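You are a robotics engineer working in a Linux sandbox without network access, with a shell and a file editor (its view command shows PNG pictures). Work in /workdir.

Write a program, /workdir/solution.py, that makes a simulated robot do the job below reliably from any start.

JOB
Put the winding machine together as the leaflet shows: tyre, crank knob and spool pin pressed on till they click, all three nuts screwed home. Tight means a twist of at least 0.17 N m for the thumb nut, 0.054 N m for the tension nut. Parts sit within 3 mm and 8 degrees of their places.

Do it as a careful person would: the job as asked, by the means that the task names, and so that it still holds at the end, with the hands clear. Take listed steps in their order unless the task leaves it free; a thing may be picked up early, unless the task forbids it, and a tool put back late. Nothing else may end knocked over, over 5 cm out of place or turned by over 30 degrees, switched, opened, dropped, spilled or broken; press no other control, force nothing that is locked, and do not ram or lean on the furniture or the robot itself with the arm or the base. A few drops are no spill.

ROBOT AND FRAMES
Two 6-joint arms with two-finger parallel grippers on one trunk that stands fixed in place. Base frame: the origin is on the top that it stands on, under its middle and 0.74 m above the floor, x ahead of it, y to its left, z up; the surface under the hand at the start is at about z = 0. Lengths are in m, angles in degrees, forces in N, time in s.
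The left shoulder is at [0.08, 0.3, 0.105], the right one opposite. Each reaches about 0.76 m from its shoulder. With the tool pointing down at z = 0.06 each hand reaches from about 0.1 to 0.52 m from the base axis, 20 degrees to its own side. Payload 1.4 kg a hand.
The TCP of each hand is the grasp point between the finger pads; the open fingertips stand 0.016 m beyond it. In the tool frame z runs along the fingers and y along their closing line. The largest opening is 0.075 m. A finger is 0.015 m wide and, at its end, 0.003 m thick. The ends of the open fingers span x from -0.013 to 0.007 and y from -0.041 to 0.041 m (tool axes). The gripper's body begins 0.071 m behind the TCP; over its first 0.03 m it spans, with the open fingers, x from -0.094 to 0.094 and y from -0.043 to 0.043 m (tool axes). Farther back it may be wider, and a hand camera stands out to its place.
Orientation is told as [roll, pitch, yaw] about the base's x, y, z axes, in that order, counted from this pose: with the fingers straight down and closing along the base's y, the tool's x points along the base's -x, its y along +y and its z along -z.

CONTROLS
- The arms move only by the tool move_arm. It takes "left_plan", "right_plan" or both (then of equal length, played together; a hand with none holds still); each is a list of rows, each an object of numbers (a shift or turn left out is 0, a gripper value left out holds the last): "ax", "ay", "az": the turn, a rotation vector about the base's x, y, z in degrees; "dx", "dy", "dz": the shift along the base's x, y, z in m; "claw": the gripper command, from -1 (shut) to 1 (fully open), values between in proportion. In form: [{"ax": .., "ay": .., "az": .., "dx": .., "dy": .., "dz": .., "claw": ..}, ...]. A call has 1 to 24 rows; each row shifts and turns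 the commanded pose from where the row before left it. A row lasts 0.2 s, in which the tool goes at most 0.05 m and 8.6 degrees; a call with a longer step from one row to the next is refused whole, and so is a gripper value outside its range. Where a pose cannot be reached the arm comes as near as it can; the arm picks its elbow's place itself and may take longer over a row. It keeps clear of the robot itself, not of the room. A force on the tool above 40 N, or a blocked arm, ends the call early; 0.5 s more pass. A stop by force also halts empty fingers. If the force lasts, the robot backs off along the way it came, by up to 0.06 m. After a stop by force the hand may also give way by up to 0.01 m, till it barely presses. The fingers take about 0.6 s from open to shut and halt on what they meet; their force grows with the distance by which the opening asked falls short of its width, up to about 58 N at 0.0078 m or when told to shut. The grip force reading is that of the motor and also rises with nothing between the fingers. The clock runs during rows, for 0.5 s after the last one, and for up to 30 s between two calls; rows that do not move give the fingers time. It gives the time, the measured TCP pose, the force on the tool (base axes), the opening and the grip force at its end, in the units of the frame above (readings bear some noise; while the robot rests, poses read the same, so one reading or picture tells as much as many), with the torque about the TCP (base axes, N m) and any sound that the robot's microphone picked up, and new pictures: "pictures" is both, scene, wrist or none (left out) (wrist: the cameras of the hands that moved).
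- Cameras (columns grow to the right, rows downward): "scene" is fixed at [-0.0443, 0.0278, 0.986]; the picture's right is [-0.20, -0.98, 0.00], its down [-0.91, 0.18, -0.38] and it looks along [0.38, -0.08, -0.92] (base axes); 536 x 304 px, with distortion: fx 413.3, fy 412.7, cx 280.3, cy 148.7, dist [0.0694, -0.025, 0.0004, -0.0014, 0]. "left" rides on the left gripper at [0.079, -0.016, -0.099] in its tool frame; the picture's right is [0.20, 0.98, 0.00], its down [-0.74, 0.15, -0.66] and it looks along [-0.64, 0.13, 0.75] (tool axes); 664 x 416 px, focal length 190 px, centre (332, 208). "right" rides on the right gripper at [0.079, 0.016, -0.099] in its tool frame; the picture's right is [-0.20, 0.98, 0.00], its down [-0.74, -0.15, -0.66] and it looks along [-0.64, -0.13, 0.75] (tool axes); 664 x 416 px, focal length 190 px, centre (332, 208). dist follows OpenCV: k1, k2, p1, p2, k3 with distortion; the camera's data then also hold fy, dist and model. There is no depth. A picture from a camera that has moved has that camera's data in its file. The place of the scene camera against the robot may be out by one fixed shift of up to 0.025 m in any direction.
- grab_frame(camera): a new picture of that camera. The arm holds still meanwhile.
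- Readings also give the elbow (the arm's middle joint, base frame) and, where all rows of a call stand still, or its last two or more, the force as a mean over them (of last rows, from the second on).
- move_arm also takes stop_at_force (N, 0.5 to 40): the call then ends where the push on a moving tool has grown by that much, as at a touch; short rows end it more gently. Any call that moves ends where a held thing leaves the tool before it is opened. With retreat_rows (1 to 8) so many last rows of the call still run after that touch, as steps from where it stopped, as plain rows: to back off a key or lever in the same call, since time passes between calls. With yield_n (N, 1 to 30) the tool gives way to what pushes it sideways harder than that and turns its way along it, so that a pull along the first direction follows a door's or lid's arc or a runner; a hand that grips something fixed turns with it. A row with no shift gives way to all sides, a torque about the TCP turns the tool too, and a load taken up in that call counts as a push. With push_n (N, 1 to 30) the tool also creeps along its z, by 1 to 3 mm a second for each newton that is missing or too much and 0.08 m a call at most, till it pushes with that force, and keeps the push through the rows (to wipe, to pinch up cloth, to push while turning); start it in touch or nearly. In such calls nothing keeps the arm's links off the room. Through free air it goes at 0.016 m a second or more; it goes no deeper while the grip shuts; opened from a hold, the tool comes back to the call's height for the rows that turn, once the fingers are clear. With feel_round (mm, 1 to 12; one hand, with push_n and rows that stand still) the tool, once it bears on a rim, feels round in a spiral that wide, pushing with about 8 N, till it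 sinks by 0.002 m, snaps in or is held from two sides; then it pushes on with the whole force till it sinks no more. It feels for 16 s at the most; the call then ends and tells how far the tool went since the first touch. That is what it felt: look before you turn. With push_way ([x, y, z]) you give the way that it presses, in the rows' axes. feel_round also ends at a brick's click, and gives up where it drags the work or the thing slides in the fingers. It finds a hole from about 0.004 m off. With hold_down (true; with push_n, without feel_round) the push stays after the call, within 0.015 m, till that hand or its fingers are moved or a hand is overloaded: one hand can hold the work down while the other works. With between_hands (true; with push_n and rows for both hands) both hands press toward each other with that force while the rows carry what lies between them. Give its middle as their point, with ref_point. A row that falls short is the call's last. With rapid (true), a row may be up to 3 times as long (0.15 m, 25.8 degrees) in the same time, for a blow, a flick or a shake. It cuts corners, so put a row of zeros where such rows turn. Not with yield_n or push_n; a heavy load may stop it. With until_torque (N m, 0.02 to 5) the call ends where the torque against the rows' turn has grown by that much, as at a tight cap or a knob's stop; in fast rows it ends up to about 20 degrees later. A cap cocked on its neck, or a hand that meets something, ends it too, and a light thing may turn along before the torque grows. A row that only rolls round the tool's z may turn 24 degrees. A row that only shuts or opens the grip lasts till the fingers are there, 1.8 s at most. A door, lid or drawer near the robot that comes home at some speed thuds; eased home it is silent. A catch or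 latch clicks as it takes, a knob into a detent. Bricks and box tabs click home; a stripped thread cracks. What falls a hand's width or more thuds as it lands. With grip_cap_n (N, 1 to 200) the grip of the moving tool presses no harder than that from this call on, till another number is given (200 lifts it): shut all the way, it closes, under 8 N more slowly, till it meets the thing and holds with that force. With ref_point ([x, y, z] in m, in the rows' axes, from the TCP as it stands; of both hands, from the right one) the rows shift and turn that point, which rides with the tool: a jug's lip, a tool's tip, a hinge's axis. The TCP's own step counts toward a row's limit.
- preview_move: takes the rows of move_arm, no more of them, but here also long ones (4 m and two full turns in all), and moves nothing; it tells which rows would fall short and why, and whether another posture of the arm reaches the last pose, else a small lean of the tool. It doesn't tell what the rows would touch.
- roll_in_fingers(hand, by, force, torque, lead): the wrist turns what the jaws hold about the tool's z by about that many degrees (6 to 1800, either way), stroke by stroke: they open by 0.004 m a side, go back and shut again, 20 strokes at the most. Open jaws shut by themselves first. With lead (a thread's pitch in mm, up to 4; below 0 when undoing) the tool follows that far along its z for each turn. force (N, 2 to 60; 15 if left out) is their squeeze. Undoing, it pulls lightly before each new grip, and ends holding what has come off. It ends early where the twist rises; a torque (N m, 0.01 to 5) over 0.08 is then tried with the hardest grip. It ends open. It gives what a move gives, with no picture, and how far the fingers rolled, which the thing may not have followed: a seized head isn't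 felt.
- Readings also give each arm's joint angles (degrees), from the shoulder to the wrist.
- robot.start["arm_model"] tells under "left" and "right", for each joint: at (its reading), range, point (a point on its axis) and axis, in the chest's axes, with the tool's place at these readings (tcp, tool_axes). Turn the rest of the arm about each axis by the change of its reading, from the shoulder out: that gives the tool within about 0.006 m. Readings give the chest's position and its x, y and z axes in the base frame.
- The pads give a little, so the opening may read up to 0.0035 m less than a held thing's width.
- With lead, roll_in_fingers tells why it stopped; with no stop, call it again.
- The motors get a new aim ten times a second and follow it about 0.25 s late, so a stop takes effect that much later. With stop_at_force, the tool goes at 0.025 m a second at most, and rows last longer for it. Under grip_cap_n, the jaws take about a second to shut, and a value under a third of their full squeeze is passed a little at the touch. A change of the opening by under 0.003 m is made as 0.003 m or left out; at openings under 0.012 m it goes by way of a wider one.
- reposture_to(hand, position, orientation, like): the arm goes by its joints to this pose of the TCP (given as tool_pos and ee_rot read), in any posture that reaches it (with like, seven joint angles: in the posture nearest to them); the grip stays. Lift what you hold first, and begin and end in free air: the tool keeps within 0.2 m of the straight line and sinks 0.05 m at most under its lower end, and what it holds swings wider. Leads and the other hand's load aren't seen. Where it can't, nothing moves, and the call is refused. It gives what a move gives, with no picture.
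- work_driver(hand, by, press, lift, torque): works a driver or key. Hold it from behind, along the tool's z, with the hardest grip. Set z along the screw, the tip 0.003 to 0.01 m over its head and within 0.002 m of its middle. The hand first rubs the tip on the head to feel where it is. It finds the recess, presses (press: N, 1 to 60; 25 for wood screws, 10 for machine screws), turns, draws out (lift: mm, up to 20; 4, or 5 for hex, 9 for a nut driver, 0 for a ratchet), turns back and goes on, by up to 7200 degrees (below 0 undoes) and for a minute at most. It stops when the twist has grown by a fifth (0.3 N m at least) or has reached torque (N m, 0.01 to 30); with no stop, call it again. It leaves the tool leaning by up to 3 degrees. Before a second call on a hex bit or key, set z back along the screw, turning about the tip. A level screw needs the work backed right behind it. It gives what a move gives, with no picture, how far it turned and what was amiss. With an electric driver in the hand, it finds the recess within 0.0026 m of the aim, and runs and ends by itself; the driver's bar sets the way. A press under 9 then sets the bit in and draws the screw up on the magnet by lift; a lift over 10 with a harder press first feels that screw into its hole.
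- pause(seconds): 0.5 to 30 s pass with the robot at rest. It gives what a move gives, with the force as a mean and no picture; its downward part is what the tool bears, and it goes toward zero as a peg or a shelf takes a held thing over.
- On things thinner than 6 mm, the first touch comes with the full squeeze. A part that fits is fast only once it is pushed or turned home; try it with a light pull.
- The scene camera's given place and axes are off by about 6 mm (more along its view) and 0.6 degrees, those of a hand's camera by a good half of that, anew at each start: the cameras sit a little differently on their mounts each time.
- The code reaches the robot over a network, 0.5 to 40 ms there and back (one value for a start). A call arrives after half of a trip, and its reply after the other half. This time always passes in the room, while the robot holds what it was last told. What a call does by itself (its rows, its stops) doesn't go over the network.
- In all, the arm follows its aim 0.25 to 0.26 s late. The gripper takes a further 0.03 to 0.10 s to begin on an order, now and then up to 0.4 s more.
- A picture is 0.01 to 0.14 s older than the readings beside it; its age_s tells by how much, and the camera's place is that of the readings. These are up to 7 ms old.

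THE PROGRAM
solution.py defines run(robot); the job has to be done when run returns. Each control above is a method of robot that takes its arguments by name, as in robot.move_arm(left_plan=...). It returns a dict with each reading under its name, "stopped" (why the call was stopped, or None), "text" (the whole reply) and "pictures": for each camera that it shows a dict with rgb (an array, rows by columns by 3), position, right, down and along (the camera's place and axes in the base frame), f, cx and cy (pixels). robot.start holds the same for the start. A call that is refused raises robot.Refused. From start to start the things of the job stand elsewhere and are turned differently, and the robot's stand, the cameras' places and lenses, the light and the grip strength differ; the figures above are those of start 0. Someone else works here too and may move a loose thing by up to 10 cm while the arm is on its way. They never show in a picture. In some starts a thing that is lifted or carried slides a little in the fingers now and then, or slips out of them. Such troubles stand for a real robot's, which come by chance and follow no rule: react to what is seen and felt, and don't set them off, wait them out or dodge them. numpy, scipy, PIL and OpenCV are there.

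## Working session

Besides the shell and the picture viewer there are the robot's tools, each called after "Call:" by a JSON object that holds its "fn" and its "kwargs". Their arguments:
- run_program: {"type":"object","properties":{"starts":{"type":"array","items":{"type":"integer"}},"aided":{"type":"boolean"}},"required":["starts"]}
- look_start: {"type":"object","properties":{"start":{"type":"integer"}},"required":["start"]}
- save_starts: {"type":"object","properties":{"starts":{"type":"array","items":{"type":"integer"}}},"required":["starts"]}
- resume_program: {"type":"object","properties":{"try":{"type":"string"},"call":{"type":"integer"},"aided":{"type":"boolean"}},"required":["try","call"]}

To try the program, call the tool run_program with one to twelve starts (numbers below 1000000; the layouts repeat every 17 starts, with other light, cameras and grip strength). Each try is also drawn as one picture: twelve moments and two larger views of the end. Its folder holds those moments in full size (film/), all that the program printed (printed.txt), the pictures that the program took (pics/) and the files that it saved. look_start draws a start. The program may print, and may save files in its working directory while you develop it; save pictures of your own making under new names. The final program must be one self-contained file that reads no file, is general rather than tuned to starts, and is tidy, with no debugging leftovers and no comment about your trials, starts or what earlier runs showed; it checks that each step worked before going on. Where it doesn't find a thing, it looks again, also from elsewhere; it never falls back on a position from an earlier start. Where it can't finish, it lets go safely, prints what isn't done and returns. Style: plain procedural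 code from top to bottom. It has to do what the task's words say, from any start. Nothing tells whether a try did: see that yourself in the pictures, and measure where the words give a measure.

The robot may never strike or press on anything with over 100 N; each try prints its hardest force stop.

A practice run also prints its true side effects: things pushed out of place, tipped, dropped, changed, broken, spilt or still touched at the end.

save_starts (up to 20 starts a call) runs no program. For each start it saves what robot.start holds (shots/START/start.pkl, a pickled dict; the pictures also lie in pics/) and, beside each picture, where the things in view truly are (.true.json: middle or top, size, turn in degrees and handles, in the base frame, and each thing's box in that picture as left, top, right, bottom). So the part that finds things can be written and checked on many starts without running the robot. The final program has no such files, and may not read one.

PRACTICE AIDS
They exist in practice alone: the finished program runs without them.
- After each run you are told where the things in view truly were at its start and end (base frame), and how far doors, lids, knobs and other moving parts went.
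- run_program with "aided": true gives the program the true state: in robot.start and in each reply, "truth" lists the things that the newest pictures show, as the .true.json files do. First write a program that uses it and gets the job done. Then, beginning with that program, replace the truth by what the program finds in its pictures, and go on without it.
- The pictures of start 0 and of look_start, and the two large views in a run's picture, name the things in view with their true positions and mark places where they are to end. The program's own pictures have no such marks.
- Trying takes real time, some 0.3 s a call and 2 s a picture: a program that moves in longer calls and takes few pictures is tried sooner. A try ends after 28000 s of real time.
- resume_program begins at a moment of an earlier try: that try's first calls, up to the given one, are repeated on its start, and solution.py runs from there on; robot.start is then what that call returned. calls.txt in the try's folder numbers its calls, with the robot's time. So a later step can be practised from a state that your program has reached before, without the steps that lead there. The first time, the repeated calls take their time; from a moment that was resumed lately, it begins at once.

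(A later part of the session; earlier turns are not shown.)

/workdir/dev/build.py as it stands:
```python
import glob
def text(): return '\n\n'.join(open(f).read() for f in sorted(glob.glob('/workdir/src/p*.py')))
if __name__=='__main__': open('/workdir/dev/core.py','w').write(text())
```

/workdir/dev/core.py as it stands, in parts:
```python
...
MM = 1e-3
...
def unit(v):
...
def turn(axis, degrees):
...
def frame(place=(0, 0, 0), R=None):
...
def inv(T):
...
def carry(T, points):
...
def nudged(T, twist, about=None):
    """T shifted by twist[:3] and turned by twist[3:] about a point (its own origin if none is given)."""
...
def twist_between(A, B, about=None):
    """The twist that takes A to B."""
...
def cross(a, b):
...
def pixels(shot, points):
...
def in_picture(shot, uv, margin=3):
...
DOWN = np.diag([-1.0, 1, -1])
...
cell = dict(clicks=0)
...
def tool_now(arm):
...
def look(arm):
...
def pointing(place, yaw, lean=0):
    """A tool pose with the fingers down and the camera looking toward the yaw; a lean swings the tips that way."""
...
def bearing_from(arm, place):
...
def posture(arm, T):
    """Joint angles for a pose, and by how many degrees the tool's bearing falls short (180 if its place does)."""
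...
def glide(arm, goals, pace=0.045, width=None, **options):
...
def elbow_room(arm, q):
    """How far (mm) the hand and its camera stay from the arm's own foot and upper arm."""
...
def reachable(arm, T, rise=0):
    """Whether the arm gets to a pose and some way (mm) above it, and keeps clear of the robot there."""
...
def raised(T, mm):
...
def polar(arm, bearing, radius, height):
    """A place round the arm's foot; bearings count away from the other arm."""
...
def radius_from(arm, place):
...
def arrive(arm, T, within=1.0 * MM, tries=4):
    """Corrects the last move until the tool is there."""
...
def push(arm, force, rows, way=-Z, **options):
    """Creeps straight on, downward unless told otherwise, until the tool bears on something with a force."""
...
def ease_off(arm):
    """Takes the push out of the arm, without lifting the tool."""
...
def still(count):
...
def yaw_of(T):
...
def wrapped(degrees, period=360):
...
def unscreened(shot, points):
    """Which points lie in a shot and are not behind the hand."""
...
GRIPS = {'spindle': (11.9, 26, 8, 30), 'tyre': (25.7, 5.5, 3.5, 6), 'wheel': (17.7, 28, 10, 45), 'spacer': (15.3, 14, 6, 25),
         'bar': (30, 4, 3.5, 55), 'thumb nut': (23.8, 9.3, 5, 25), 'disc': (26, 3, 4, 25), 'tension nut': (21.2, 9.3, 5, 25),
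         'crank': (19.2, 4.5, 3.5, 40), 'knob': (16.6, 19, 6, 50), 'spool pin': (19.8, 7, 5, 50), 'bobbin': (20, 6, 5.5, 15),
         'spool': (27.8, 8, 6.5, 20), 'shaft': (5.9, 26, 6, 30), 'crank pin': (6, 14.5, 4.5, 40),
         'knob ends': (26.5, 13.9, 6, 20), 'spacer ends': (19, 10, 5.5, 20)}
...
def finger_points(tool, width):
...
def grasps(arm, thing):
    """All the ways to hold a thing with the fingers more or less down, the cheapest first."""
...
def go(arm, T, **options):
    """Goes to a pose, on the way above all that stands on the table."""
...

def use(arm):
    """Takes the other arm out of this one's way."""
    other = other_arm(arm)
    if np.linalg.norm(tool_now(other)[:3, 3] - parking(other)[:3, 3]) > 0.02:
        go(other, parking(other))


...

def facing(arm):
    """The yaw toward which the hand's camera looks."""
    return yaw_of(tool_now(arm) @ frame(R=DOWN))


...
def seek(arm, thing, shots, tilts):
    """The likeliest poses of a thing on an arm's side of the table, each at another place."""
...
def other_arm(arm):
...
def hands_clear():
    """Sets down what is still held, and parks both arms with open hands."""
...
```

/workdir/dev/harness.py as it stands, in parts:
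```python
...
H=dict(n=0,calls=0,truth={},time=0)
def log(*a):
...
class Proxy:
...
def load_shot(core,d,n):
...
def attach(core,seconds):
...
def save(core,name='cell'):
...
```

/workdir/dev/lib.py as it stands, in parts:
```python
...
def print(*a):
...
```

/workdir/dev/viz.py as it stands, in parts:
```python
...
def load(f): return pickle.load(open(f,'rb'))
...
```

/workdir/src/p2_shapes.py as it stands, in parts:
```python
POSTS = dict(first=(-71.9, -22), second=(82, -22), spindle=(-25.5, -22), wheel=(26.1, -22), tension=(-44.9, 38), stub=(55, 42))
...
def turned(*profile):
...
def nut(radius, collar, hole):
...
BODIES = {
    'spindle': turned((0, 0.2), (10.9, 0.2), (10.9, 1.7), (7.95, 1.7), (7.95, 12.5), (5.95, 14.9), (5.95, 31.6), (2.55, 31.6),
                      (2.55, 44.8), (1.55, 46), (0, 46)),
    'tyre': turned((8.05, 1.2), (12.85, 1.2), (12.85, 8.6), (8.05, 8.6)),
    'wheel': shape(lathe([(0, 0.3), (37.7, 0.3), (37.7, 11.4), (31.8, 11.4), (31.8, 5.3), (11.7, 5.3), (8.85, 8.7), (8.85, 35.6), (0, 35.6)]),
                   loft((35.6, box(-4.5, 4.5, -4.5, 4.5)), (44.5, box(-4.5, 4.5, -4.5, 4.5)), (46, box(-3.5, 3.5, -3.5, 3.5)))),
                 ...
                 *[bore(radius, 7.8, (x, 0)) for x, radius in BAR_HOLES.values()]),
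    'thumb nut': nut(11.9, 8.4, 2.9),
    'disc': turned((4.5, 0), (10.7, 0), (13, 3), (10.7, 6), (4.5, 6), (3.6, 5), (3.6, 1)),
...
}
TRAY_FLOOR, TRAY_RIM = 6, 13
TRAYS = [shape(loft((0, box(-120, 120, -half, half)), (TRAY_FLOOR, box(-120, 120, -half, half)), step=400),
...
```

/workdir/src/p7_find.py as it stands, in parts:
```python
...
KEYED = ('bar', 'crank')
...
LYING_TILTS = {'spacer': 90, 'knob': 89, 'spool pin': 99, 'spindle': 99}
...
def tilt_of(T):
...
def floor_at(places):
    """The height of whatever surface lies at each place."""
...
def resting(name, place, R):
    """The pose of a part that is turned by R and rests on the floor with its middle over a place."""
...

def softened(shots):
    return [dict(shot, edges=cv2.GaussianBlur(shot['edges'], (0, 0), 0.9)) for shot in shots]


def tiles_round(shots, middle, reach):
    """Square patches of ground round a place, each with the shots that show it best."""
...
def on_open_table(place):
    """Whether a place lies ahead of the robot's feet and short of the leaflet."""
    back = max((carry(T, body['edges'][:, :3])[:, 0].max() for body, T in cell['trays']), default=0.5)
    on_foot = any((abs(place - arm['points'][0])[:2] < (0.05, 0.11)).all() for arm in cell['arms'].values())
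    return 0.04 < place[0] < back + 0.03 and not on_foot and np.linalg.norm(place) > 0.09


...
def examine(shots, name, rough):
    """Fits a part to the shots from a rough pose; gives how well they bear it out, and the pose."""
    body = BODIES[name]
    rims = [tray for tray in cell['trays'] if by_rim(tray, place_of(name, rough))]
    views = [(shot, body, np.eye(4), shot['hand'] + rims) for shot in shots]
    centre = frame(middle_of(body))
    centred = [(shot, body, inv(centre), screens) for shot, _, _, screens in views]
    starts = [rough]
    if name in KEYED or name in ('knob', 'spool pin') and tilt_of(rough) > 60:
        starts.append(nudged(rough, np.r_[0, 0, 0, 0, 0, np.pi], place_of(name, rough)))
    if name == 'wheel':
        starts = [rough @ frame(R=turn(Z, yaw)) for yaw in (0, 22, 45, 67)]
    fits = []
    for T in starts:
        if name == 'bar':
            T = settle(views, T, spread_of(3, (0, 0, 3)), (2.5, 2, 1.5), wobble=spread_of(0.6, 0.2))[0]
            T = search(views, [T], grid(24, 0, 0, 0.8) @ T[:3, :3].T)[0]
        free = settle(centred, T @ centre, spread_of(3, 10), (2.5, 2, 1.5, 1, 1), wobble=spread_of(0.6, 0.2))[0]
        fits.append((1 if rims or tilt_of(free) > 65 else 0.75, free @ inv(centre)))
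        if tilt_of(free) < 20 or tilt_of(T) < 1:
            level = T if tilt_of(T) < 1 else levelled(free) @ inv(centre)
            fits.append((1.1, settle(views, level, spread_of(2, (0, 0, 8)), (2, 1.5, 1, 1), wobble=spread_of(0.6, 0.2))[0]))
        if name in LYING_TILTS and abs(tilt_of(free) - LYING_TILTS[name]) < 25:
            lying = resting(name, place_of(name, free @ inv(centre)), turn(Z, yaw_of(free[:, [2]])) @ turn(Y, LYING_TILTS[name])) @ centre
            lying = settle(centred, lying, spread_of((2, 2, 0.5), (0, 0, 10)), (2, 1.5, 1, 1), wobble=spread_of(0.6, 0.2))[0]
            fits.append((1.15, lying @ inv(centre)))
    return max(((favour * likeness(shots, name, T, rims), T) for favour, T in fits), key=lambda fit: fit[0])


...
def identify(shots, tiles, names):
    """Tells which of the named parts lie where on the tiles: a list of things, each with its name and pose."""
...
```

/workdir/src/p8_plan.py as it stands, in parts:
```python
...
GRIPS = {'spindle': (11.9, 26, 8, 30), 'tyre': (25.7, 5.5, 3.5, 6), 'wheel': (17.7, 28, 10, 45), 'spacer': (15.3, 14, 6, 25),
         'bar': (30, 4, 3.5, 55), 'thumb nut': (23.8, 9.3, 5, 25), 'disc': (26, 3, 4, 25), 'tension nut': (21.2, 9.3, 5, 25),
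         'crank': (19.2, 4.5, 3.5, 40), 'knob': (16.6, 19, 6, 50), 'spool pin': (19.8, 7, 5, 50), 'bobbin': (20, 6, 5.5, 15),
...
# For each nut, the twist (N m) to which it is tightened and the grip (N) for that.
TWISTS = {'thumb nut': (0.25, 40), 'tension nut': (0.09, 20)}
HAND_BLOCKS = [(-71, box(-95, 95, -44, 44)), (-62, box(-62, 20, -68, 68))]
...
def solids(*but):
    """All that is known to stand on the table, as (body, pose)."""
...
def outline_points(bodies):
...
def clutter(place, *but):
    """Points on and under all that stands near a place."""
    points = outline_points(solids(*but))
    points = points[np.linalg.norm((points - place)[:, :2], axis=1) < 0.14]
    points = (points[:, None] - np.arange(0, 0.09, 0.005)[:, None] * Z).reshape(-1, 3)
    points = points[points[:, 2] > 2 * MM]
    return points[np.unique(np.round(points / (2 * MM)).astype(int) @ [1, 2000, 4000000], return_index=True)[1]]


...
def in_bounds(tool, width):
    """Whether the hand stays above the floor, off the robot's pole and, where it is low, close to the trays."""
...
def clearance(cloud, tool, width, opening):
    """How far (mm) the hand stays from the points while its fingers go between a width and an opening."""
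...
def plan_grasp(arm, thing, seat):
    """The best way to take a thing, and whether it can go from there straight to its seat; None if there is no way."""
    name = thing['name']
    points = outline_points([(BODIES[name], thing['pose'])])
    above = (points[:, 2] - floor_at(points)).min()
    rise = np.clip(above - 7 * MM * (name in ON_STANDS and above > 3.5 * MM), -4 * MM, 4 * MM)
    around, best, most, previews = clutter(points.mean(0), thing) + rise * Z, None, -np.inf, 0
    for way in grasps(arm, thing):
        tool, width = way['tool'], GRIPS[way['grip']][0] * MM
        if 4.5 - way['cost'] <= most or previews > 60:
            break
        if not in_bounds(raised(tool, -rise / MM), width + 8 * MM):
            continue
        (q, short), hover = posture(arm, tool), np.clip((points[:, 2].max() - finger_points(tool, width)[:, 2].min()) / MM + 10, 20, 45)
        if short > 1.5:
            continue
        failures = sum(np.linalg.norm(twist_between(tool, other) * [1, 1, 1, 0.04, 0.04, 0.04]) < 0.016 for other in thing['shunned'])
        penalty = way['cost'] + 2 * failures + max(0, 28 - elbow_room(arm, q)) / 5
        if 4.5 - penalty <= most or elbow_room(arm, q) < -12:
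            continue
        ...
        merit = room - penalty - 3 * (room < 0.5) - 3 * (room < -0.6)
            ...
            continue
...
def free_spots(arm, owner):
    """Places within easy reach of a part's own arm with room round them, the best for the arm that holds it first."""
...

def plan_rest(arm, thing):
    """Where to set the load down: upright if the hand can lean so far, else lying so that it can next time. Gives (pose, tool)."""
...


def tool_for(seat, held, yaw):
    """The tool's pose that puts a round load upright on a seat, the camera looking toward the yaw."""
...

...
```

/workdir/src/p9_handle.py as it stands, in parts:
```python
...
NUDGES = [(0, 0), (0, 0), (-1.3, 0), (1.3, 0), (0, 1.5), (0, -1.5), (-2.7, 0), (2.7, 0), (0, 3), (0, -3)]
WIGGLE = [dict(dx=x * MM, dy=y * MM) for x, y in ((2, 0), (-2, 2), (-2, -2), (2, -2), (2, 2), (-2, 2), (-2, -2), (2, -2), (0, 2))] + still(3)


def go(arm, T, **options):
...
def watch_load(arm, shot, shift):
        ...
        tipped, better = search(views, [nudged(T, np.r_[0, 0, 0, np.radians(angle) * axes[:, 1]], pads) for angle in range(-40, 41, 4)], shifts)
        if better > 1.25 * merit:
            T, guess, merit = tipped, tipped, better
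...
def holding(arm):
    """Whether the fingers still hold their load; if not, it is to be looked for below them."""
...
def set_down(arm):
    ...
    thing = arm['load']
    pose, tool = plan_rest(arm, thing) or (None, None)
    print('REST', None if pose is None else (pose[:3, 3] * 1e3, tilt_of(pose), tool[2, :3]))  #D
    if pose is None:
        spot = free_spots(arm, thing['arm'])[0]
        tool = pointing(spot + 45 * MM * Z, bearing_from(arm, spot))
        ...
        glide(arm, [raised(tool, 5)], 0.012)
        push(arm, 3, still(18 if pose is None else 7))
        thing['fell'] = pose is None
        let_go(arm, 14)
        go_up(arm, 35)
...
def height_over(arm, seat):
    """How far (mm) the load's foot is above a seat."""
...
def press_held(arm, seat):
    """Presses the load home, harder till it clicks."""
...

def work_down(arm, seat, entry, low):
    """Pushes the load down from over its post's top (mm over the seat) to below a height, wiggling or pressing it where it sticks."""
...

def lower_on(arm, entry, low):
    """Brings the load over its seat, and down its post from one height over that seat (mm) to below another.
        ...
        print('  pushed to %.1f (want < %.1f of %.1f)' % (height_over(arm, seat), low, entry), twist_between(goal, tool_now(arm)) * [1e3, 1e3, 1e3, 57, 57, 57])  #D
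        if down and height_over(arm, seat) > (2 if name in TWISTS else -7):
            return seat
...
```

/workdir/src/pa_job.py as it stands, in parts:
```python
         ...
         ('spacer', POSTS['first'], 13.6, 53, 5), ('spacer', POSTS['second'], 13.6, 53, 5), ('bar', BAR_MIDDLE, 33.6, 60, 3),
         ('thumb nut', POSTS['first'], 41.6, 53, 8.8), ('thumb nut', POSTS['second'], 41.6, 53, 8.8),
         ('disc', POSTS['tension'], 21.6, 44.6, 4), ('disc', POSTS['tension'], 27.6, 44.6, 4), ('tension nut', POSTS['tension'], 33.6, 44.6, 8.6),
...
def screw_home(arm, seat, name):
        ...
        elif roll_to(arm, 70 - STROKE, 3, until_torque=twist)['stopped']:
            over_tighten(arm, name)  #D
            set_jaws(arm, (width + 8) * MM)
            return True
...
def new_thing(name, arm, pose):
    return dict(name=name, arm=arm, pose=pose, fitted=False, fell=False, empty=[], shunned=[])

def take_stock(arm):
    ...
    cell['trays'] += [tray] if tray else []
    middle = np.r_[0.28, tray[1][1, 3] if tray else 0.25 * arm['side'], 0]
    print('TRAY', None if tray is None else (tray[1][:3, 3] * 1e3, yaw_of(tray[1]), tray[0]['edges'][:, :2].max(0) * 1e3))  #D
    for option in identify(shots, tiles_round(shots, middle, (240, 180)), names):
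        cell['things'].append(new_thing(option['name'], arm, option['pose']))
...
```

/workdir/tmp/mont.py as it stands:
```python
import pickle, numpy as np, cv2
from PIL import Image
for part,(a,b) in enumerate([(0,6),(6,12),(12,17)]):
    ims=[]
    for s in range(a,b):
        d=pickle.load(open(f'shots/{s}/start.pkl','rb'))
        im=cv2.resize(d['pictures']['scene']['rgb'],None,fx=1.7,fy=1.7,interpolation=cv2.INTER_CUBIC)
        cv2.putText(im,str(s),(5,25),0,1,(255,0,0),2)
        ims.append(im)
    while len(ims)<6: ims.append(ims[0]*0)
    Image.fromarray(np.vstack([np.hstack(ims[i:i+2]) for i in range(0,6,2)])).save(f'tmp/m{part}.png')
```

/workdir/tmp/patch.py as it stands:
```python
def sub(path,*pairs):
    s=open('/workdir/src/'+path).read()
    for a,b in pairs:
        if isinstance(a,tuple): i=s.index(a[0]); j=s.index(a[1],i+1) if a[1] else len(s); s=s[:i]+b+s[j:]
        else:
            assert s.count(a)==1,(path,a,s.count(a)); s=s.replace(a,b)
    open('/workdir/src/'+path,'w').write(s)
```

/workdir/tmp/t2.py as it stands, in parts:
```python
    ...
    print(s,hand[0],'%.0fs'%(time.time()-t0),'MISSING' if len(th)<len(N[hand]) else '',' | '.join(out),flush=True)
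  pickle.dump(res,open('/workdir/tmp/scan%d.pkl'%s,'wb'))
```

```bash
cd /workdir; cat > tmp/e25.py <<'E'
import sys; sys.path.insert(0,'/workdir/tmp')
from patch import sub
sub('p8_plan.py',("TWISTS = {'thumb nut': (0.25, 40), 'tension nut': (0.09, 20)}","TWISTS = {'thumb nut': (0.35, 50), 'tension nut': (0.18, 35)}"),
 ("'thumb nut': (23.8, 9.3, 5, 25)","'thumb nut': (23.5, 9.3, 5, 25)"),
 ("""    above = (points[:, 2] - floor_at(points)).min()
""","""    above = over_floor(name, thing['pose'])
"""),
 ("penalty = way['cost'] + 2 * failures + max(0, 28 - elbow_room(arm, q)) / 5","penalty = way['cost'] + 2 * failures + max(0, 28 - elbow_room(arm, q)) / 5 + 2 * thing['rests'] * (abs(way['lean']) > 55)"),
 ("""    points = outline_points(solids(*but))
    points = points[np.linalg.norm((points - place)[:, :2], axis=1) < 0.14]
""","""    points = outline_points(solids(*but) + [(ARM_FOOT, frame(arm['points'][0] * [1, 1, 0])) for arm in cell['arms'].values()])
    points = points[np.linalg.norm((points - place)[:, :2], axis=1) < 0.14]
"""),
 (("def plan_rest(arm, thing):","def tool_for("),'''def rest_on(arm, thing, spot, tilts):
    """The best way to set the load down on a spot at one of these tilts, as (merit, pose, tool)."""
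    name, width, cloud = thing['name'], arm['width'], clutter(spot)
    best, outward = (-np.inf, None, None), unit((spot - thing['arm']['points'][0])[:2])
    for tilt, roll in product(tilts, range(-180, 180, 15)):
        R = turn(Z, bearing_from(arm, spot) + roll) @ turn(Y, tilt)
        pose = resting(name, spot, R)
        points, tool = outline_points([(BODIES[name], pose)]), pose @ inv(thing['held'])
        awkward = abs(abs(roll) - 90) / 30 if name in KEYED else 3 * max(0, R[:2, 2] @ outward + 0.3)
        merit = 6 - awkward * (name in KEYED or abs(tilt) > 45) - abs(roll) / 200 - (abs(tilt) < 45) * abs(tilt) / 8
        if merit > best[0] and tool[2, 2] < -0.6 and in_bounds(raised(tool, 1.5), width + 12 * MM):
            apart = np.linalg.norm(points[::8, None, :2] - cloud[::3, :2], axis=2).min(initial=1) / MM
            room = min(6, clearance(cloud, tool, width, width + 14 * MM), apart - 6)
            if room > 1 and merit + room - 6 > best[0] and reachable(arm, tool, 25):
                best = merit + room - 6, pose, tool
    return best


def plan_rest(arm, thing):
    """The tool's pose for setting the load down: upright if the hand can lean so far, else lying so that it can next time."""
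    lying, spots = LYING_TILTS.get(thing['name'], 90), free_spots(arm, thing['arm'])
    for tilts in ((0, 4, -4, 8, -8, 12, -12), (lying, -lying)):
        best = -np.inf, None
        for spot in spots:
            merit, pose, tool = rest_on(arm, thing, spot, tilts)
            if merit > best[0] and tilt_of(pose) > 45:
                way = plan_grasp(thing['arm'], dict(thing, pose=pose), None)
                merit -= 5 if way is None or abs(way['lean']) > 55 else max(0, abs(way['lean']) - 45) / 8
                print('  ahead', spot * 1e3, merit, way and (way['lean'], way['room'], way['cost']))  #D
            if merit > best[0]:
                best = merit, tool
            if best[0] > 4.4:
                break
        if best[1] is not None:
            return best[1]
    return None


'''))
sub('p2_shapes.py',("nut(11.9, 8.4, 2.9)","nut(11.75, 8.4, 2.9)"),
 ("TRAY_FLOOR, TRAY_RIM","ARM_FOOT = turned((0, 0), (38, 0), (38, 62), (0, 62))\nTRAY_FLOOR, TRAY_RIM"))
sub('p7_find.py',
 ('''    """Whether a place lies ahead of the robot's feet and short of the leaflet."""''','''    """Whether a place lies clear of the robot's feet and short of the leaflet."""'''),
 ("""    on_foot = any((abs(place - arm['points'][0])[:2] < (0.05, 0.11)).all() for arm in cell['arms'].values())
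    return 0.04 < place[0] < back + 0.03 and not on_foot and np.linalg.norm(place) > 0.09""",
  """    return place[0] < back + 0.06 and np.linalg.norm(place) > 0.055 and all(radius_from(arm, place) > 0.042 for arm in cell['arms'].values())"""),
 ("""def softened(shots):""",'''def over_floor(name, T):
    """How far a part's lowest point is above the floor."""
    points = carry(T, BODIES[name]['edges'][:, :3])
    return (points[:, 2] - floor_at(points)).min()


def softened(shots):'''),
 ("""        fits.append((1 if rims or tilt_of(free) > 65 else 0.75, free @ inv(centre)))
""","""        propped = abs(over_floor(name, free @ inv(centre))) < 4 * MM and (rims or tilt_of(free) > 65)
        fits.append((1 if propped else 0.72, free @ inv(centre)))
"""))
sub('p9_handle.py',
 ("""        if better > 1.25 * merit:""","""        if better > max(1.25 * merit, 0.4 * (abs(thing['held'][2, 2]) > 0.98)):"""),
 ("""    pose, tool = plan_rest(arm, thing) or (None, None)
    print('REST', None if pose is None else (pose[:3, 3] * 1e3, tilt_of(pose), tool[2, :3]))  #D
    if pose is None:
        spot""","""    thing['rests'] += 1
    tool = plan_rest(arm, thing)
    print('REST', None if tool is None else ((tool @ thing['held'])[:3, 3] * 1e3, tilt_of(tool @ thing['held']), tool[2, :3]))  #D
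    thing['fell'] = tool is None
    if thing['fell']:
        spot"""),
 ("""        push(arm, 3, still(18 if pose is None else 7))
        thing['fell'] = pose is None
""","""        push(arm, 3, still(18 if thing['fell'] else 7))
"""),
 (("def work_down(","def lower_on("),'''def press_knob(arm, seat):
    """Presses the knob home, leaning with the crank as that tips on its square, and sets both upright again."""
    out, clicks = seat[:3, :3] @ (arm['load']['seat'][:3, 3] - np.r_[POSTS['wheel'], 0] * MM) * [1, 1, 0], cell['clicks']
    pivot, hinge = seat[:3, 3] - out + 9 * MM * (unit(out) - Z), cross(Z, unit(out))
    level = raised(tool_now(arm), -height_over(arm, seat))
    for lean, force in ((19, 22), (19, 30), (22, 30), (0, None)):
        if force is None or holding(arm) and cell['clicks'] == clicks:
            leant = nudged(level, np.r_[0, 0, 0, np.radians(lean) * hinge], pivot)
            ease_off(arm)
            glide(arm, [leant], 0.005)
            arrive(arm, leant, 1.5 * MM, 2)
            if force:
                push(arm, force, still(12), turn(hinge, lean) @ -Z)
            print('  PRESS', lean, force, cell['clicks'] - clicks, twist_between(leant, tool_now(arm)) * [1e3, 1e3, 1e3, 57, 57, 57])  #D


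def work_down(arm, seat, entry, low):
    """Pushes the load down from over its post's top (mm over the seat) to below a height, wiggling or pressing it where it sticks."""
    name, clicks = arm['load']['name'], cell['clicks']
    push(arm, 5, still((entry - low) / 2.2 + 8))
    if not holding(arm):
        return False
    height = height_over(arm, seat)
    print('  first push to %.1f' % height)  #D
    if name == 'knob':
        if -7 < height < 6:
            press_knob(arm, seat)
        return cell['clicks'] > clicks
    if name == 'spool pin':
        press_held(arm, seat)
    elif name == 'crank' and low < height < entry + 2:
        push(arm, 6, TWISTING_WIGGLE)
    elif 5.5 < height < entry if name in TWISTS else low < height < entry - 3.5:
        push(arm, 6, WIGGLE)
    return holding(arm) and (cell['clicks'] > clicks or -7 < height_over(arm, seat) < low)


'''),
 ("        if down and height_over(arm, seat) > (2 if name in TWISTS else -7):","        if down:"),
 ("(2, -2), (0, 2))] + still(3)\n","(2, -2), (0, 2))] + still(3)\nTWISTING_WIGGLE = [dict(row, az=angle) for row, angle in zip(WIGGLE, [3] * 3 + [-3] * 6 + [3] * 3)] + still(3)\n"))
sub('pa_job.py',("53, 8.8), ('thumb nut', POSTS['second'], 41.6, 53, 8.8)","53, 7.5), ('thumb nut', POSTS['second'], 41.6, 53, 7.5)"),
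 ("fell=False, empty=[]","fell=False, rests=0, empty=[]"),
 ("            over_tighten(arm, name)  #D\n",""),
 ("identify(shots, tiles_round(shots, middle, (240, 180)), names)","identify(shots, tiles_round(shots, middle, (180, 180)), names)"),
 ("middle = np.r_[0.28, tray","middle = np.r_[0.315, tray"))
E
python tmp/e25.py && python dev/build.py; cat tmp/t2.py; grep -n "SEEK\|shot" runs/024_start6/log.txt | awk '/SEEK/{print last, $0} {last=$0}' | cut -c1-80;  grep -n "SEEK\|shot" runs/024_start9/log.txt | awk '/SEEK/{print last, $0} {last=$0}' | cut -c1-80
```

```text
import sys; sys.path.insert(0,'/workdir/dev')
from data import *
N={'left':['spindle','tyre','disc','disc','tension nut','knob','spool pin','bobbin','spool'],'right':['wheel','spacer','spacer','bar','thumb nut','thumb nut','crank']}
for s in map(int,sys.argv[1:]):
  res={}
  for hand in('left','right'):
    shots,T,M=load(s,hand); t0=time.time(); side=shots[0]['arm']['side']
    tr=find_tray(shots,side); cell['trays']=[tr]
    tiles=tiles_round(shots,np.r_[0.3,tr[1][1,3],0],(240,180)); out=[]
    th=identify(shots,tiles,N[hand]); res[hand]=(tr,th)
    for t in th:
        k=t['name']; L=T.get(k,[]); d=[np.linalg.norm((t['place']-x['own'])[:2])*1e3 for x in L]
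        rival=max([o['merit'] for o in cell['options'] if o['name']==k and all(u['spot']!=o['spot'] for u in th if u['name']==k)]+[0])
        s_='%s %.0f/%.0f'%(k[:4]+k[-1],t['merit']*100,rival*100)
        if L:
            x=L[int(np.argmin(d))]
            if min(d)>7: s_+=' OFF%.0f'%min(d)
            if abs(x['tilt']-tilt_of(t['pose']))>6: s_+=' T%.0f~%.0f'%(tilt_of(t['pose']),x['tilt'])
        else: s_+=' ?%.0f'%tilt_of(t['pose'])
        out.append(s_)
    print(s,hand[0],'%.0fs'%(time.time()-t0),'MISSING' if len(th)<len(N[hand]) else '',' | '.join(out),flush=True)
  pickle.dump(res,open('/workdir/tmp/scan%d.pkl'%s,'wb'))
141:  shot 32 l 142:SEEK tyre None [(0.12, array([266., 232.,   9.])), (0.05, ar
171:  shot 46 r 172:SEEK tyre None [(0.26, array([ 334., -338.,    9.])), (0.14,
206:  shot 62 l 207:SEEK tyre (25, 50, 75, 90, 105, 140, 180) [(0.12, array([230
365:  shot 97 l 366:SEEK knob (70, 90) [(0.43, array([146., 322.,   8.])), (0.28
110:  shot 28 l 111:SEEK tyre None [(0.02, array([ 70., 416.,   4.])), (0.0, arr
140:  shot 42 r 141:SEEK tyre None [(0.21, array([ 235., -200.,    9.])), (0.1, 
175:  shot 58 l 176:SEEK tyre (25, 50, 75, 90, 105, 140, 180) [(0.09, array([422
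```

```bash
cd /workdir; cat > tmp/e26.py <<'E'
import sys; sys.path.insert(0,'/workdir/tmp')
from patch import sub
sub('p7_find.py',("back + 0.06 and","back + 0.045 and"))
sub('pa_job.py',("    for option in identify(shots, tiles_round(shots, middle, (180, 180)), names):",
"""    off_foot = [tile for tile in tiles_round(shots, middle, (240, 180)) if (abs(tile[0] - arm['points'][0])[:2] > (0.05, 0.11)).any()]
    for option in identify(shots, off_foot, names):"""),
 ("middle = np.r_[0.315, tray","middle = np.r_[0.32, tray"))
E
python tmp/e26.py; python dev/build.py; cat > tmp/v2.py <<'E'
import sys; sys.path.insert(0,'/workdir/dev')
from harness import *
import core; from core import *
core.check=lambda *a:''
for run,n0,n1,tr in (('024_start6',19,32,(99,289)),('024_start9',15,28,(51,242))):
    d='/workdir/runs/'+run; cell.update(pickle.load(open(d+'/cell.pkl','rb'))); arm=cell['arms']['left']
    shots=[load_shot(core,d,n) for n in range(n0,n1+1)]
    p=np.r_[tr,5]*MM
    print([(s['n'],pixels(s,p).round(),bool(unscreened(s,p[None])[0])) for s in shots if in_picture(s,pixels(s,p))])
    t=[t for t in cell['things'] if t['name']=='tyre'][0]; t['empty']=[]
    t0=time.time(); seek(arm,t,shots,None); print(time.time()-t0)
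E
python tmp/v2.py
```

```text
[(19, array([464., 147.]), True), (23, array([192.,  65.]), True)]
SEEK tyre None [(0.16, array([ 30., 358.,   3.])), (0.12, array([266., 232.,   9.])), (0.08, array([ 74., 214.,   4.])), (0.07, array([ 24., 250.,   4.]))] 
0.7847020626068115
[(15, array([444.,  98.]), True), (19, array([127.,  64.]), True)]
SEEK tyre None [(0.34, array([ 52., 244.,   5.])), (0.18, array([ 75., 212.,   3.])), (0.11, array([ 36., 360.,   4.])), (0.07, array([134., 242.,   4.]))] 
0.7940983772277832
```

```bash
cd /workdir; python dev/mont.py 024_start6 2 0 1 19 23 024_start9:15 024_start9:19 2>&1 | tail -3; cat dev/mont.py
```

```text
import sys;sys.path.insert(0,'/workdir/dev')
from viz import *
# usage: mont.py run cols half k n1 n2 ...   crops round the fingertips
d=sys.argv[1]; cols,half,k=int(sys.argv[2]),int(sys.argv[3]),float(sys.argv[4]); ims=[];lab=[]
for n in sys.argv[5:]:
    dd=d
    if ':' in n: dd,n=n.split(':')
    im=cv2.imread('/workdir/runs/%s/sh/%03d.png'%(dd,int(n)))[::-1,::-1,::-1]
    if half: im=im[max(0,228-half):228+half,332-half:332+half]
    ims.append(cv2.resize(im,None,fx=k,fy=k,interpolation=cv2.INTER_CUBIC)); lab.append(n)
sheet(ims,cols,'/workdir/tmp/a.png',lab)
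```

View /workdir/tmp/a.png

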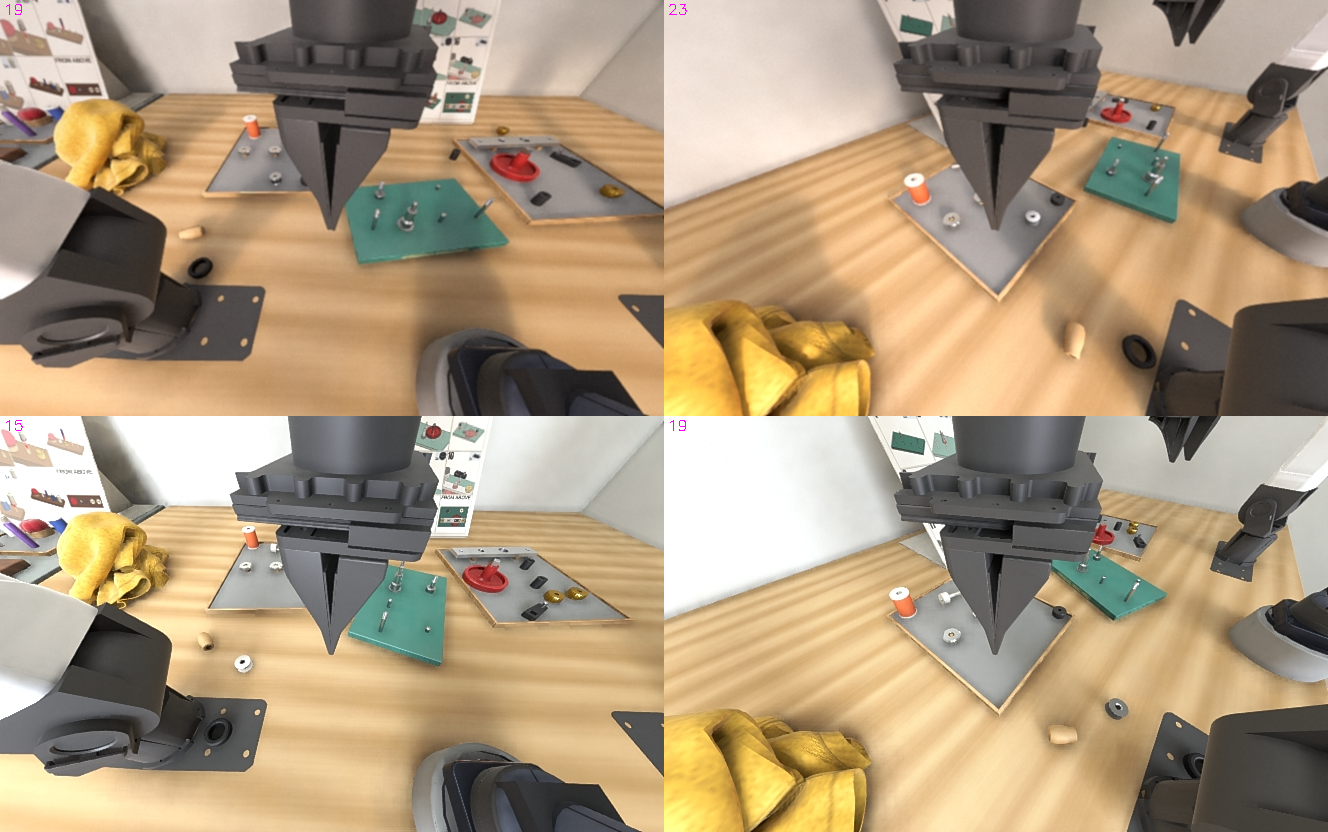

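```bash
cd /workdir; cat > tmp/e27.py <<'E'
import sys; sys.path.insert(0,'/workdir/tmp')
from patch import sub
sub('p7_find.py',("radius_from(arm, place) > 0.042","radius_from(arm, place) > 0.03"))
sub('p8_plan.py',("frame(arm['points'][0] * [1, 1, 0])) for arm","frame((arm['points'][0] + arm['errors'][:3]) * [1, 1, 0])) for arm"))
E
python tmp/e27.py; python dev/build.py; cat >> tmp/v2.py <<'E'
    print('axis',arm['points'][0]*1e3,arm['errors'][:3]*1e3,np.degrees(arm['errors'][3:12]))
    class Fake:
        def preview_move(s,**k): return {}
    cell['robot']=Fake()
    t.update(pose=frame(p*[1,1,0]),shunned=[],rests=0)
    for A in cell['arms'].values():
        t0=time.time(); w=plan_grasp(A,t,cell['places'][-1]@frame(np.r_[0,0,13]*MM))
        print(A['hand'],None if w is None else {k:np.round(v,3) for k,v in w.items() if k not in('tool','pose','grip','point')},w and wrapped(yaw_of(w['tool']@frame(R=DOWN))-bearing_from(A,p)),time.time()-t0)
E
python tmp/v2.py
```

```text
[(19, array([464., 147.]), True), (23, array([192.,  65.]), True)]
SEEK tyre None [(0.3, array([ 96., 287.,   4.])), (0.16, array([ 30., 358.,   3.])), (0.14, array([ 50., 332.,   4.])), (0.12, array([266., 232.,   9.]))] 
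0.7259390354156494
axis [ 59.9 300.   64.1] [ 0.6  1.4 -4.3] [-0.2 -0.4  0.1 -0.8 -0.1  0.4  3.5  0.7  4.3]
left None None 1.2671220302581787
right None None 3.3977389335632324
[(15, array([444.,  98.]), True), (19, array([127.,  64.]), True)]
SEEK tyre None [(0.34, array([ 52., 244.,   5.])), (0.18, array([ 75., 212.,   3.])), (0.15, array([ 30., 303.,   3.])), (0.07, array([134., 242.,   4.]))] 
0.7867510318756104
axis [ 60.1 300.   64.2] [ 0.3  0.8 -4. ] [ 0.3 -0.5  0.  -0.2  0.2 -0.2  2.1 -0.   1.4]Traceback (most recent call last):
  File "/workdir/tmp/v2.py", line 19, in <module>
    print(A['hand'],None if w is None else {k:np.round(v,3) for k,v in w.items() if k not in('tool','pose','grip','point')},w and wrapped(yaw_of(w['tool']@frame(R=DOWN))-bearing_from(A,p)),time.time()-t0)
                                              ~~~~~~~~^^^^^
    return _wrapfunc(a, 'round', decimals=decimals, out=out)
    return _wrapit(obj, method, *args, **kwds)
    result = getattr(arr, method)(*args, **kwds)
numpy._core._exceptions._UFuncOutputCastingError: Cannot cast ufunc 'multiply' output from dtype('float64') to dtype('bool') with casting rule 'same_kind'
```

```bash
cd /workdir; cat > tmp/e28.py <<'E'
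import sys; sys.path.insert(0,'/workdir/tmp')
from patch import sub
sub('p2_shapes.py',("turned((0, 0), (38, 0), (38, 62), (0, 62))","turned((0, 0), (25, 0), (25, 62), (0, 62))"))
sub('p9_handle.py',(("def use(arm):","def facing("),'''def use(arm, bearing=20):
    """Takes the other arm out of this one's way."""
    other = other_arm(arm)
    if np.linalg.norm(tool_now(other)[:3, 3] - parking(other, bearing)[:3, 3]) > 0.02:
        go(other, parking(other, bearing))


def parking(arm, bearing=20):
    return pointing(polar(arm, bearing, 0.22, 0.16), bearing * arm['side'])


'''),
("""            use(arm)
            shots = close_look""","""            use(arm, 60 if arm is other and near < 0.14 else 20)
            shots = close_look"""))
E
python tmp/e28.py; python dev/build.py; cat > solution.py <<'E'
import sys; sys.path.insert(0,'/workdir/dev')
from harness import *
import core; attach(core,2000)
core.TIME_LIMIT=1550
orig=core.assemble
def assemble(steps):
    while steps:
        orig(steps)
        if not steps: break
        bad=steps.pop(0); log('FAILED',bad,core.clock()); save(core,'failed'); core.hands_clear()
        if bad[0] in('spindle','wheel','spacer','bar','crank') or H['time']>1500: break
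        if bad[0]=='spool pin': steps.pop()
core.assemble=assemble
oi=core.install
def install(thing,*a):
    save(core,'before%03d'%H['calls']); return oi(thing,*a)
core.install=install
def run(robot):
    robot=Proxy(robot)
    try: core.run(robot); core.look(core.cell['arms']['left']); log('END',core.clock())
    except Exception: log(traceback.format_exc())
    save(core)
E
python - <<'E'
import ast,builtins,sys
src=open('/workdir/dev/core.py').read(); t=ast.parse(src)
sys.path.insert(0,'/workdir/dev'); import core
g=set(dir(core))|set(dir(builtins))
import symtable
def walk(s):
    for x in s.get_symbols():
        if x.is_global() and x.get_name() not in g: print('undefined',s.get_name(),x.get_name())
    for c in s.get_children(): walk(c)
walk(symtable.symtable(src,'c','exec'))
E
cat > tmp/v3.py <<'E'
import sys; sys.path.insert(0,'/workdir/dev')
from harness import *
import core; from core import *
core.check=lambda *a:''
class Fake:
    def preview_move(s,**k): return {}
d='/workdir/runs/024_start4'; cell.update(pickle.load(open(d+'/cell.pkl','rb'))); cell['robot']=Fake(); arm=cell['arms']['left']
for t in cell['things']: t['rests']=0
t=[t for t in cell['things'] if t['name']=='knob'][0]; print(t['pose'] is None, arm['load'] is not None); t['shunned']=[]
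if t['pose'] is not None:
    w=plan_grasp(arm,t,None); print(w['lean'],w['grip'],w['room']); t['held']=inv(w['tool'])@w['pose']; t['pose']=None; arm['width']=GRIPS[w['grip']][0]*MM
t['rests']=1; t0=time.time(); tool=plan_rest(arm,t); print(time.time()-t0,(tool@t['held'])[:3,3],tilt_of(tool@t['held']))
E
python tmp/v3.py
```

```text
undefined top side
undefined top z
undefined top far
undefined top near
undefined top bevel
undefined top thick
undefined top x
undefined top y
undefined top radius
undefined top half
undefined top name
undefined top top
undefined top body
undefined top outline
undefined top front
undefined top _
undefined top row
undefined top angle
undefined close_look check
undefined seek check
undefined holding check
undefined follow_crank check
undefined height_seen check
undefined square_yaw check
undefined assemble clock
False False
90 knob ends 4.5
  ahead [299.6 350.8   6. ] 0.40000000000000036 (90, 4.5, np.float64(3.671616708750249))
  ahead [305.  175.1   0. ] 0.40000000000000036 (90, 4.5, np.float64(3.6706479169840476))
  ahead [338.6 175.8   0. ] 0.40000000000000036 (90, 4.5, np.float64(3.6698651530902215))
  ahead [272.2 177.4   0. ] 0.40000000000000036 (90, 4.5, np.float64(3.6716167087502445))
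  ahead [372.7 179.8   0. ] 0.40000000000000036 (90, 4.5, np.float64(3.669219549273615))
2.046612501144409 [0.3 0.4 0. ] 89.0
```

```bash
cd /workdir; cat >> tmp/v3.py <<'E'
pose=tool@t['held']; th=dict(t,pose=pose); print('axis',pose[:3,2],'bearing',bearing_from(arm,pose[:3,3]))
points = outline_points([(BODIES['knob'], pose)]); around=clutter(points.mean(0),th); n=0
for way in grasps(arm,th):
    if abs(way['lean'])>65: continue
    tl=way['tool']; width=GRIPS[way['grip']][0]*MM
    tips, corners = finger_points(tl, width+8*MM), carry(tl, HAND_CORNERS)
    cloud = np.vstack([around, points[abs(carry(inv(tl), points)[:, 1]) > width / 2 + 1.5 * MM]])
    print(way['lean'],'cost %.1f'%way['cost'],'z',tl[:3,2].round(2)*100,'tips %.1f body %.1f'%((tips[:,2]-floor_at(tips)).min()*1e3,(corners[:,2]-floor_at(corners)).min()*1e3),in_bounds(tl,width+8*MM),'short %.1f'%posture(arm,tl)[1],'room %.1f'%clearance(cloud,tl,width,width+14*MM)); n+=1
    if n>24: break
E
python tmp/v3.py | tail -27
```

```text
1.9996254444122314 [0.3 0.4 0. ] 89.0
axis [-0.3 -1.   0. ] bearing 14.735012625072308
-45 cost 2.2 z [ 21.  66. -72.] tips 0.9 body 7.1 True short 0.0 room -21.9
-50 cost 2.4 z [ 19.  60. -78.] tips 1.0 body 18.0 True short 0.0 room -16.8
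45 cost 2.5 z [ 21.  66. -72.] tips 0.1 body 7.1 True short 0.0 room -21.9
-55 cost 2.6 z [ 17.  53. -83.] tips 1.0 body 28.9 True short 0.0 room -11.0
-45 cost 2.6 z [ 21.  66. -72.] tips 1.7 body 7.8 True short 0.0 room -20.9
50 cost 2.6 z [ 19.  60. -78.] tips 0.2 body 18.0 True short 0.0 room -16.8
-50 cost 2.8 z [ 19.  60. -78.] tips 1.7 body 18.8 True short 0.0 room -15.8
55 cost 2.8 z [ 17.  53. -83.] tips 0.4 body 28.9 True short 0.0 room -11.0
45 cost 2.9 z [ 21.  66. -72.] tips 0.8 body 7.8 True short 0.0 room -21.0
-45 cost 3.0 z [  4.  72. -70.] tips -2.6 body -4.0 False short 0.0 room -19.5
-55 cost 3.0 z [ 17.  53. -83.] tips 1.9 body 29.7 True short 0.0 room -10.0
-45 cost 3.0 z [ 39.  60. -70.] tips -2.6 body -4.0 False short 0.0 room -23.5
50 cost 3.0 z [ 19.  60. -78.] tips 1.0 body 18.8 True short 0.0 room -15.8
-45 cost 3.1 z [ 21.  66. -72.] tips 2.5 body 8.7 True short 0.0 room -19.7
-50 cost 3.2 z [  1.  66. -75.] tips -2.6 body 6.6 False short 0.0 room -14.3
-50 cost 3.2 z [ 38.  54. -75.] tips -2.6 body 6.6 False short 0.0 room -18.6
45 cost 3.2 z [ 39.  60. -70.] tips -3.4 body -4.0 False short 0.0 room -24.9
55 cost 3.2 z [ 17.  53. -83.] tips 1.2 body 29.7 True short 0.0 room -10.0
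45 cost 3.2 z [  4.  72. -70.] tips -3.4 body -4.0 False short 0.0 room -21.2
-50 cost 3.3 z [ 19.  60. -78.] tips 2.7 body 19.7 True short 0.0 room -14.6
45 cost 3.3 z [ 21.  66. -72.] tips 1.7 body 8.7 True short 0.0 room -20.4
-55 cost 3.4 z [ -3.  60. -80.] tips -2.5 body 17.1 False short 0.0 room -8.4
-55 cost 3.4 z [ 37.  47. -80.] tips -2.5 body 17.1 False short 0.0 room -13.0
-45 cost 3.4 z [  4.  72. -70.] tips -1.9 body -3.3 False short 0.0 room -18.5
-45 cost 3.4 z [ 39.  60. -70.] tips -1.9 body -3.3 False short 0.0 room -22.5
```

```bash
cd /workdir; cat > tmp/e29.py <<'E'
import sys; sys.path.insert(0,'/workdir/tmp')
from patch import sub
sub('p8_plan.py',(("def rest_on(","def tool_for("),'''def rests_on(arm, thing, spot, tilts):
    """The ways to set the load down on a spot at these tilts, as (merit, pose); the best first."""
    name, outward, rests = thing['name'], unit((spot - thing['arm']['points'][0])[:2]), []
    for tilt in tilts:
        for roll in range(-180, 180, 15 if abs(tilt) < 45 else 30):
            R = turn(Z, bearing_from(arm, spot) + roll) @ turn(Y, tilt)
            awkward = abs(tilt) / 8 + abs(roll) / 200 if abs(tilt) < 45 else 0.6 * (1 + R[:2, 2] @ outward)
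            rests.append((6 - awkward - (name in KEYED) * abs(abs(roll) - 90) / 30, resting(name, spot, R)))
    return sorted(rests, key=lambda rest: -rest[0])


def plan_rest(arm, thing):
    """The tool's pose for setting the load down: upright if the hand can lean so far, else lying so that it can next time."""
    name, width = thing['name'], arm['width']
    lying, spots = LYING_TILTS.get(name, 90), free_spots(arm, thing['arm'])
    for tilts in ((0, 4, -4, 8, -8, 12, -12), (lying, -lying)):
        best, most = None, -np.inf
        for spot in spots:
            cloud = clutter(spot)
            for merit, pose in rests_on(arm, thing, spot, tilts):
                points, tool = outline_points([(BODIES[name], pose)]), pose @ inv(thing['held'])
                if merit <= most or tool[2, 2] > -0.6 or not in_bounds(raised(tool, 1.5), width + 12 * MM):
                    continue
                apart = np.linalg.norm(points[::8, None, :2] - cloud[::3, :2], axis=2).min(initial=1) / MM
                room = min(6, clearance(cloud, tool, width, width + 14 * MM), apart - 6)
                merit += room - 6
                if room < 1 or merit <= most or not reachable(arm, tool, 25):
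                    continue
                if tilt_of(pose) > 45:
                    way = plan_grasp(thing['arm'], dict(thing, pose=pose), None)
                    merit -= 5 if way is None or abs(way['lean']) > 55 else max(0, abs(way['lean']) - 45) / 10
                    print('  ahead', spot * 1e3, pose[:3, 2], merit, way and (way['lean'], way['room']))  #D
                if merit > most:
                    best, most = tool, merit
            if most > 4.4:
                break
        if best is not None:
            return best
    return None


'''))
E
python tmp/e29.py; python dev/build.py; python tmp/v3.py | head -24 | cut -c1-150
```

```text
False False
90 knob ends 4.5
  ahead [299.6 350.8   6. ] [-1.  -0.2  0. ] 0.9999086170938343 (-90, 4.5)
  ahead [299.6 350.8   6. ] [-0.7 -0.7  0. ] 4.919536102352453 (-55, 4.5)
  ahead [299.6 350.8   6. ] [-1.   0.3  0. ] 4.919536102352453 (-55, 4.5)
  ahead [299.6 350.8   6. ] [-0.3 -1.   0. ] 0.6999543085469178 (90, 4.5)
  ahead [299.6 350.8   6. ] [ 0.2 -1.   0. ] 4.4 (-55, np.float64(4.296608079756615))
  ahead [299.6 350.8   6. ] [ 0.7 -0.7  0. ] 4.100045691453083 (55, 4.5)
1.537874460220337 [0.3 0.4 0. ] 89.0
axis [-0.7 -0.7  0. ] bearing 13.548608701811935
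-45 cost 2.1 z [ 52.  46. -72.] tips 0.9 body 7.1 True short 0.0 room -14.6
-50 cost 2.3 z [ 47.  42. -78.] tips 1.0 body 18.0 True short 0.0 room -11.5
-55 cost 2.5 z [ 42.  37. -83.] tips 1.0 body 28.9 True short 0.0 room -6.6
-45 cost 2.5 z [ 52.  46. -72.] tips 1.7 body 7.8 True short 0.0 room -14.2
-50 cost 2.7 z [ 47.  42. -78.] tips 1.7 body 18.8 True short 0.0 room -10.5
-45 cost 2.9 z [ 39.  60. -70.] tips -2.6 body -4.0 False short 0.0 room -21.3
-55 cost 2.9 z [ 42.  37. -83.] tips 1.9 body 29.7 True short 0.0 room -5.6
-45 cost 2.9 z [ 64.  33. -70.] tips -2.6 body -4.0 False short 0.0 room -7.9
-45 cost 3.0 z [ 52.  46. -72.] tips 2.5 body 8.7 True short 0.0 room -13.0
-50 cost 3.1 z [ 34.  57. -75.] tips -2.6 body 6.6 False short 0.0 room -18.5
-50 cost 3.1 z [ 60.  27. -75.] tips -2.6 body 6.6 False short 0.0 room -3.4
-50 cost 3.2 z [ 47.  42. -78.] tips 2.7 body 19.7 True short 0.0 room -9.5
-55 cost 3.3 z [ 27.  53. -80.] tips -2.5 body 17.1 False short 0.0 room -14.6
-55 cost 3.3 z [ 56.  22. -80.] tips -2.5 body 17.1 False short 0.0 room 2.3
```

```bash
cd /workdir; sed -i "s|max(0, abs(way\['lean'\]) - 45) / 10|max(0, abs(way['lean']) - 45) / 6|" src/p8_plan.py; python dev/build.py; python tmp/v3.py | grep -v "^-\?[0-9]* cost" | cut -c1-120 | tail -8
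```

```text
  ahead [305.  175.1   0. ] [-0.9  0.5  0. ] 4.333241950427167 (-55, 4.5)
  ahead [305.  175.1   0. ] [-1.  -0.1  0. ] 5.08620276901912 (-50, 4.5)
  ahead [305.  175.1   0. ] [-0.5  0.8  0. ] 0.9195361023524526 (-90, 4.5)
  ahead [305.  175.1   0. ] [-0.8 -0.5  0. ] 0.6999543085469169 (90, 4.5)
  ahead [305.  175.1   0. ] [-0.5 -0.9  0. ] 0.40000000000000036 (90, 4.5)
  ahead [305.  175.1   0. ] [ 0.1 -1.   0. ] 0.10004569145308295 (90, 4.5)
3.7674527168273926 [0.3 0.2 0. ] 89.0
axis [-1.  -0.1  0. ] bearing -25.613179619863708
```

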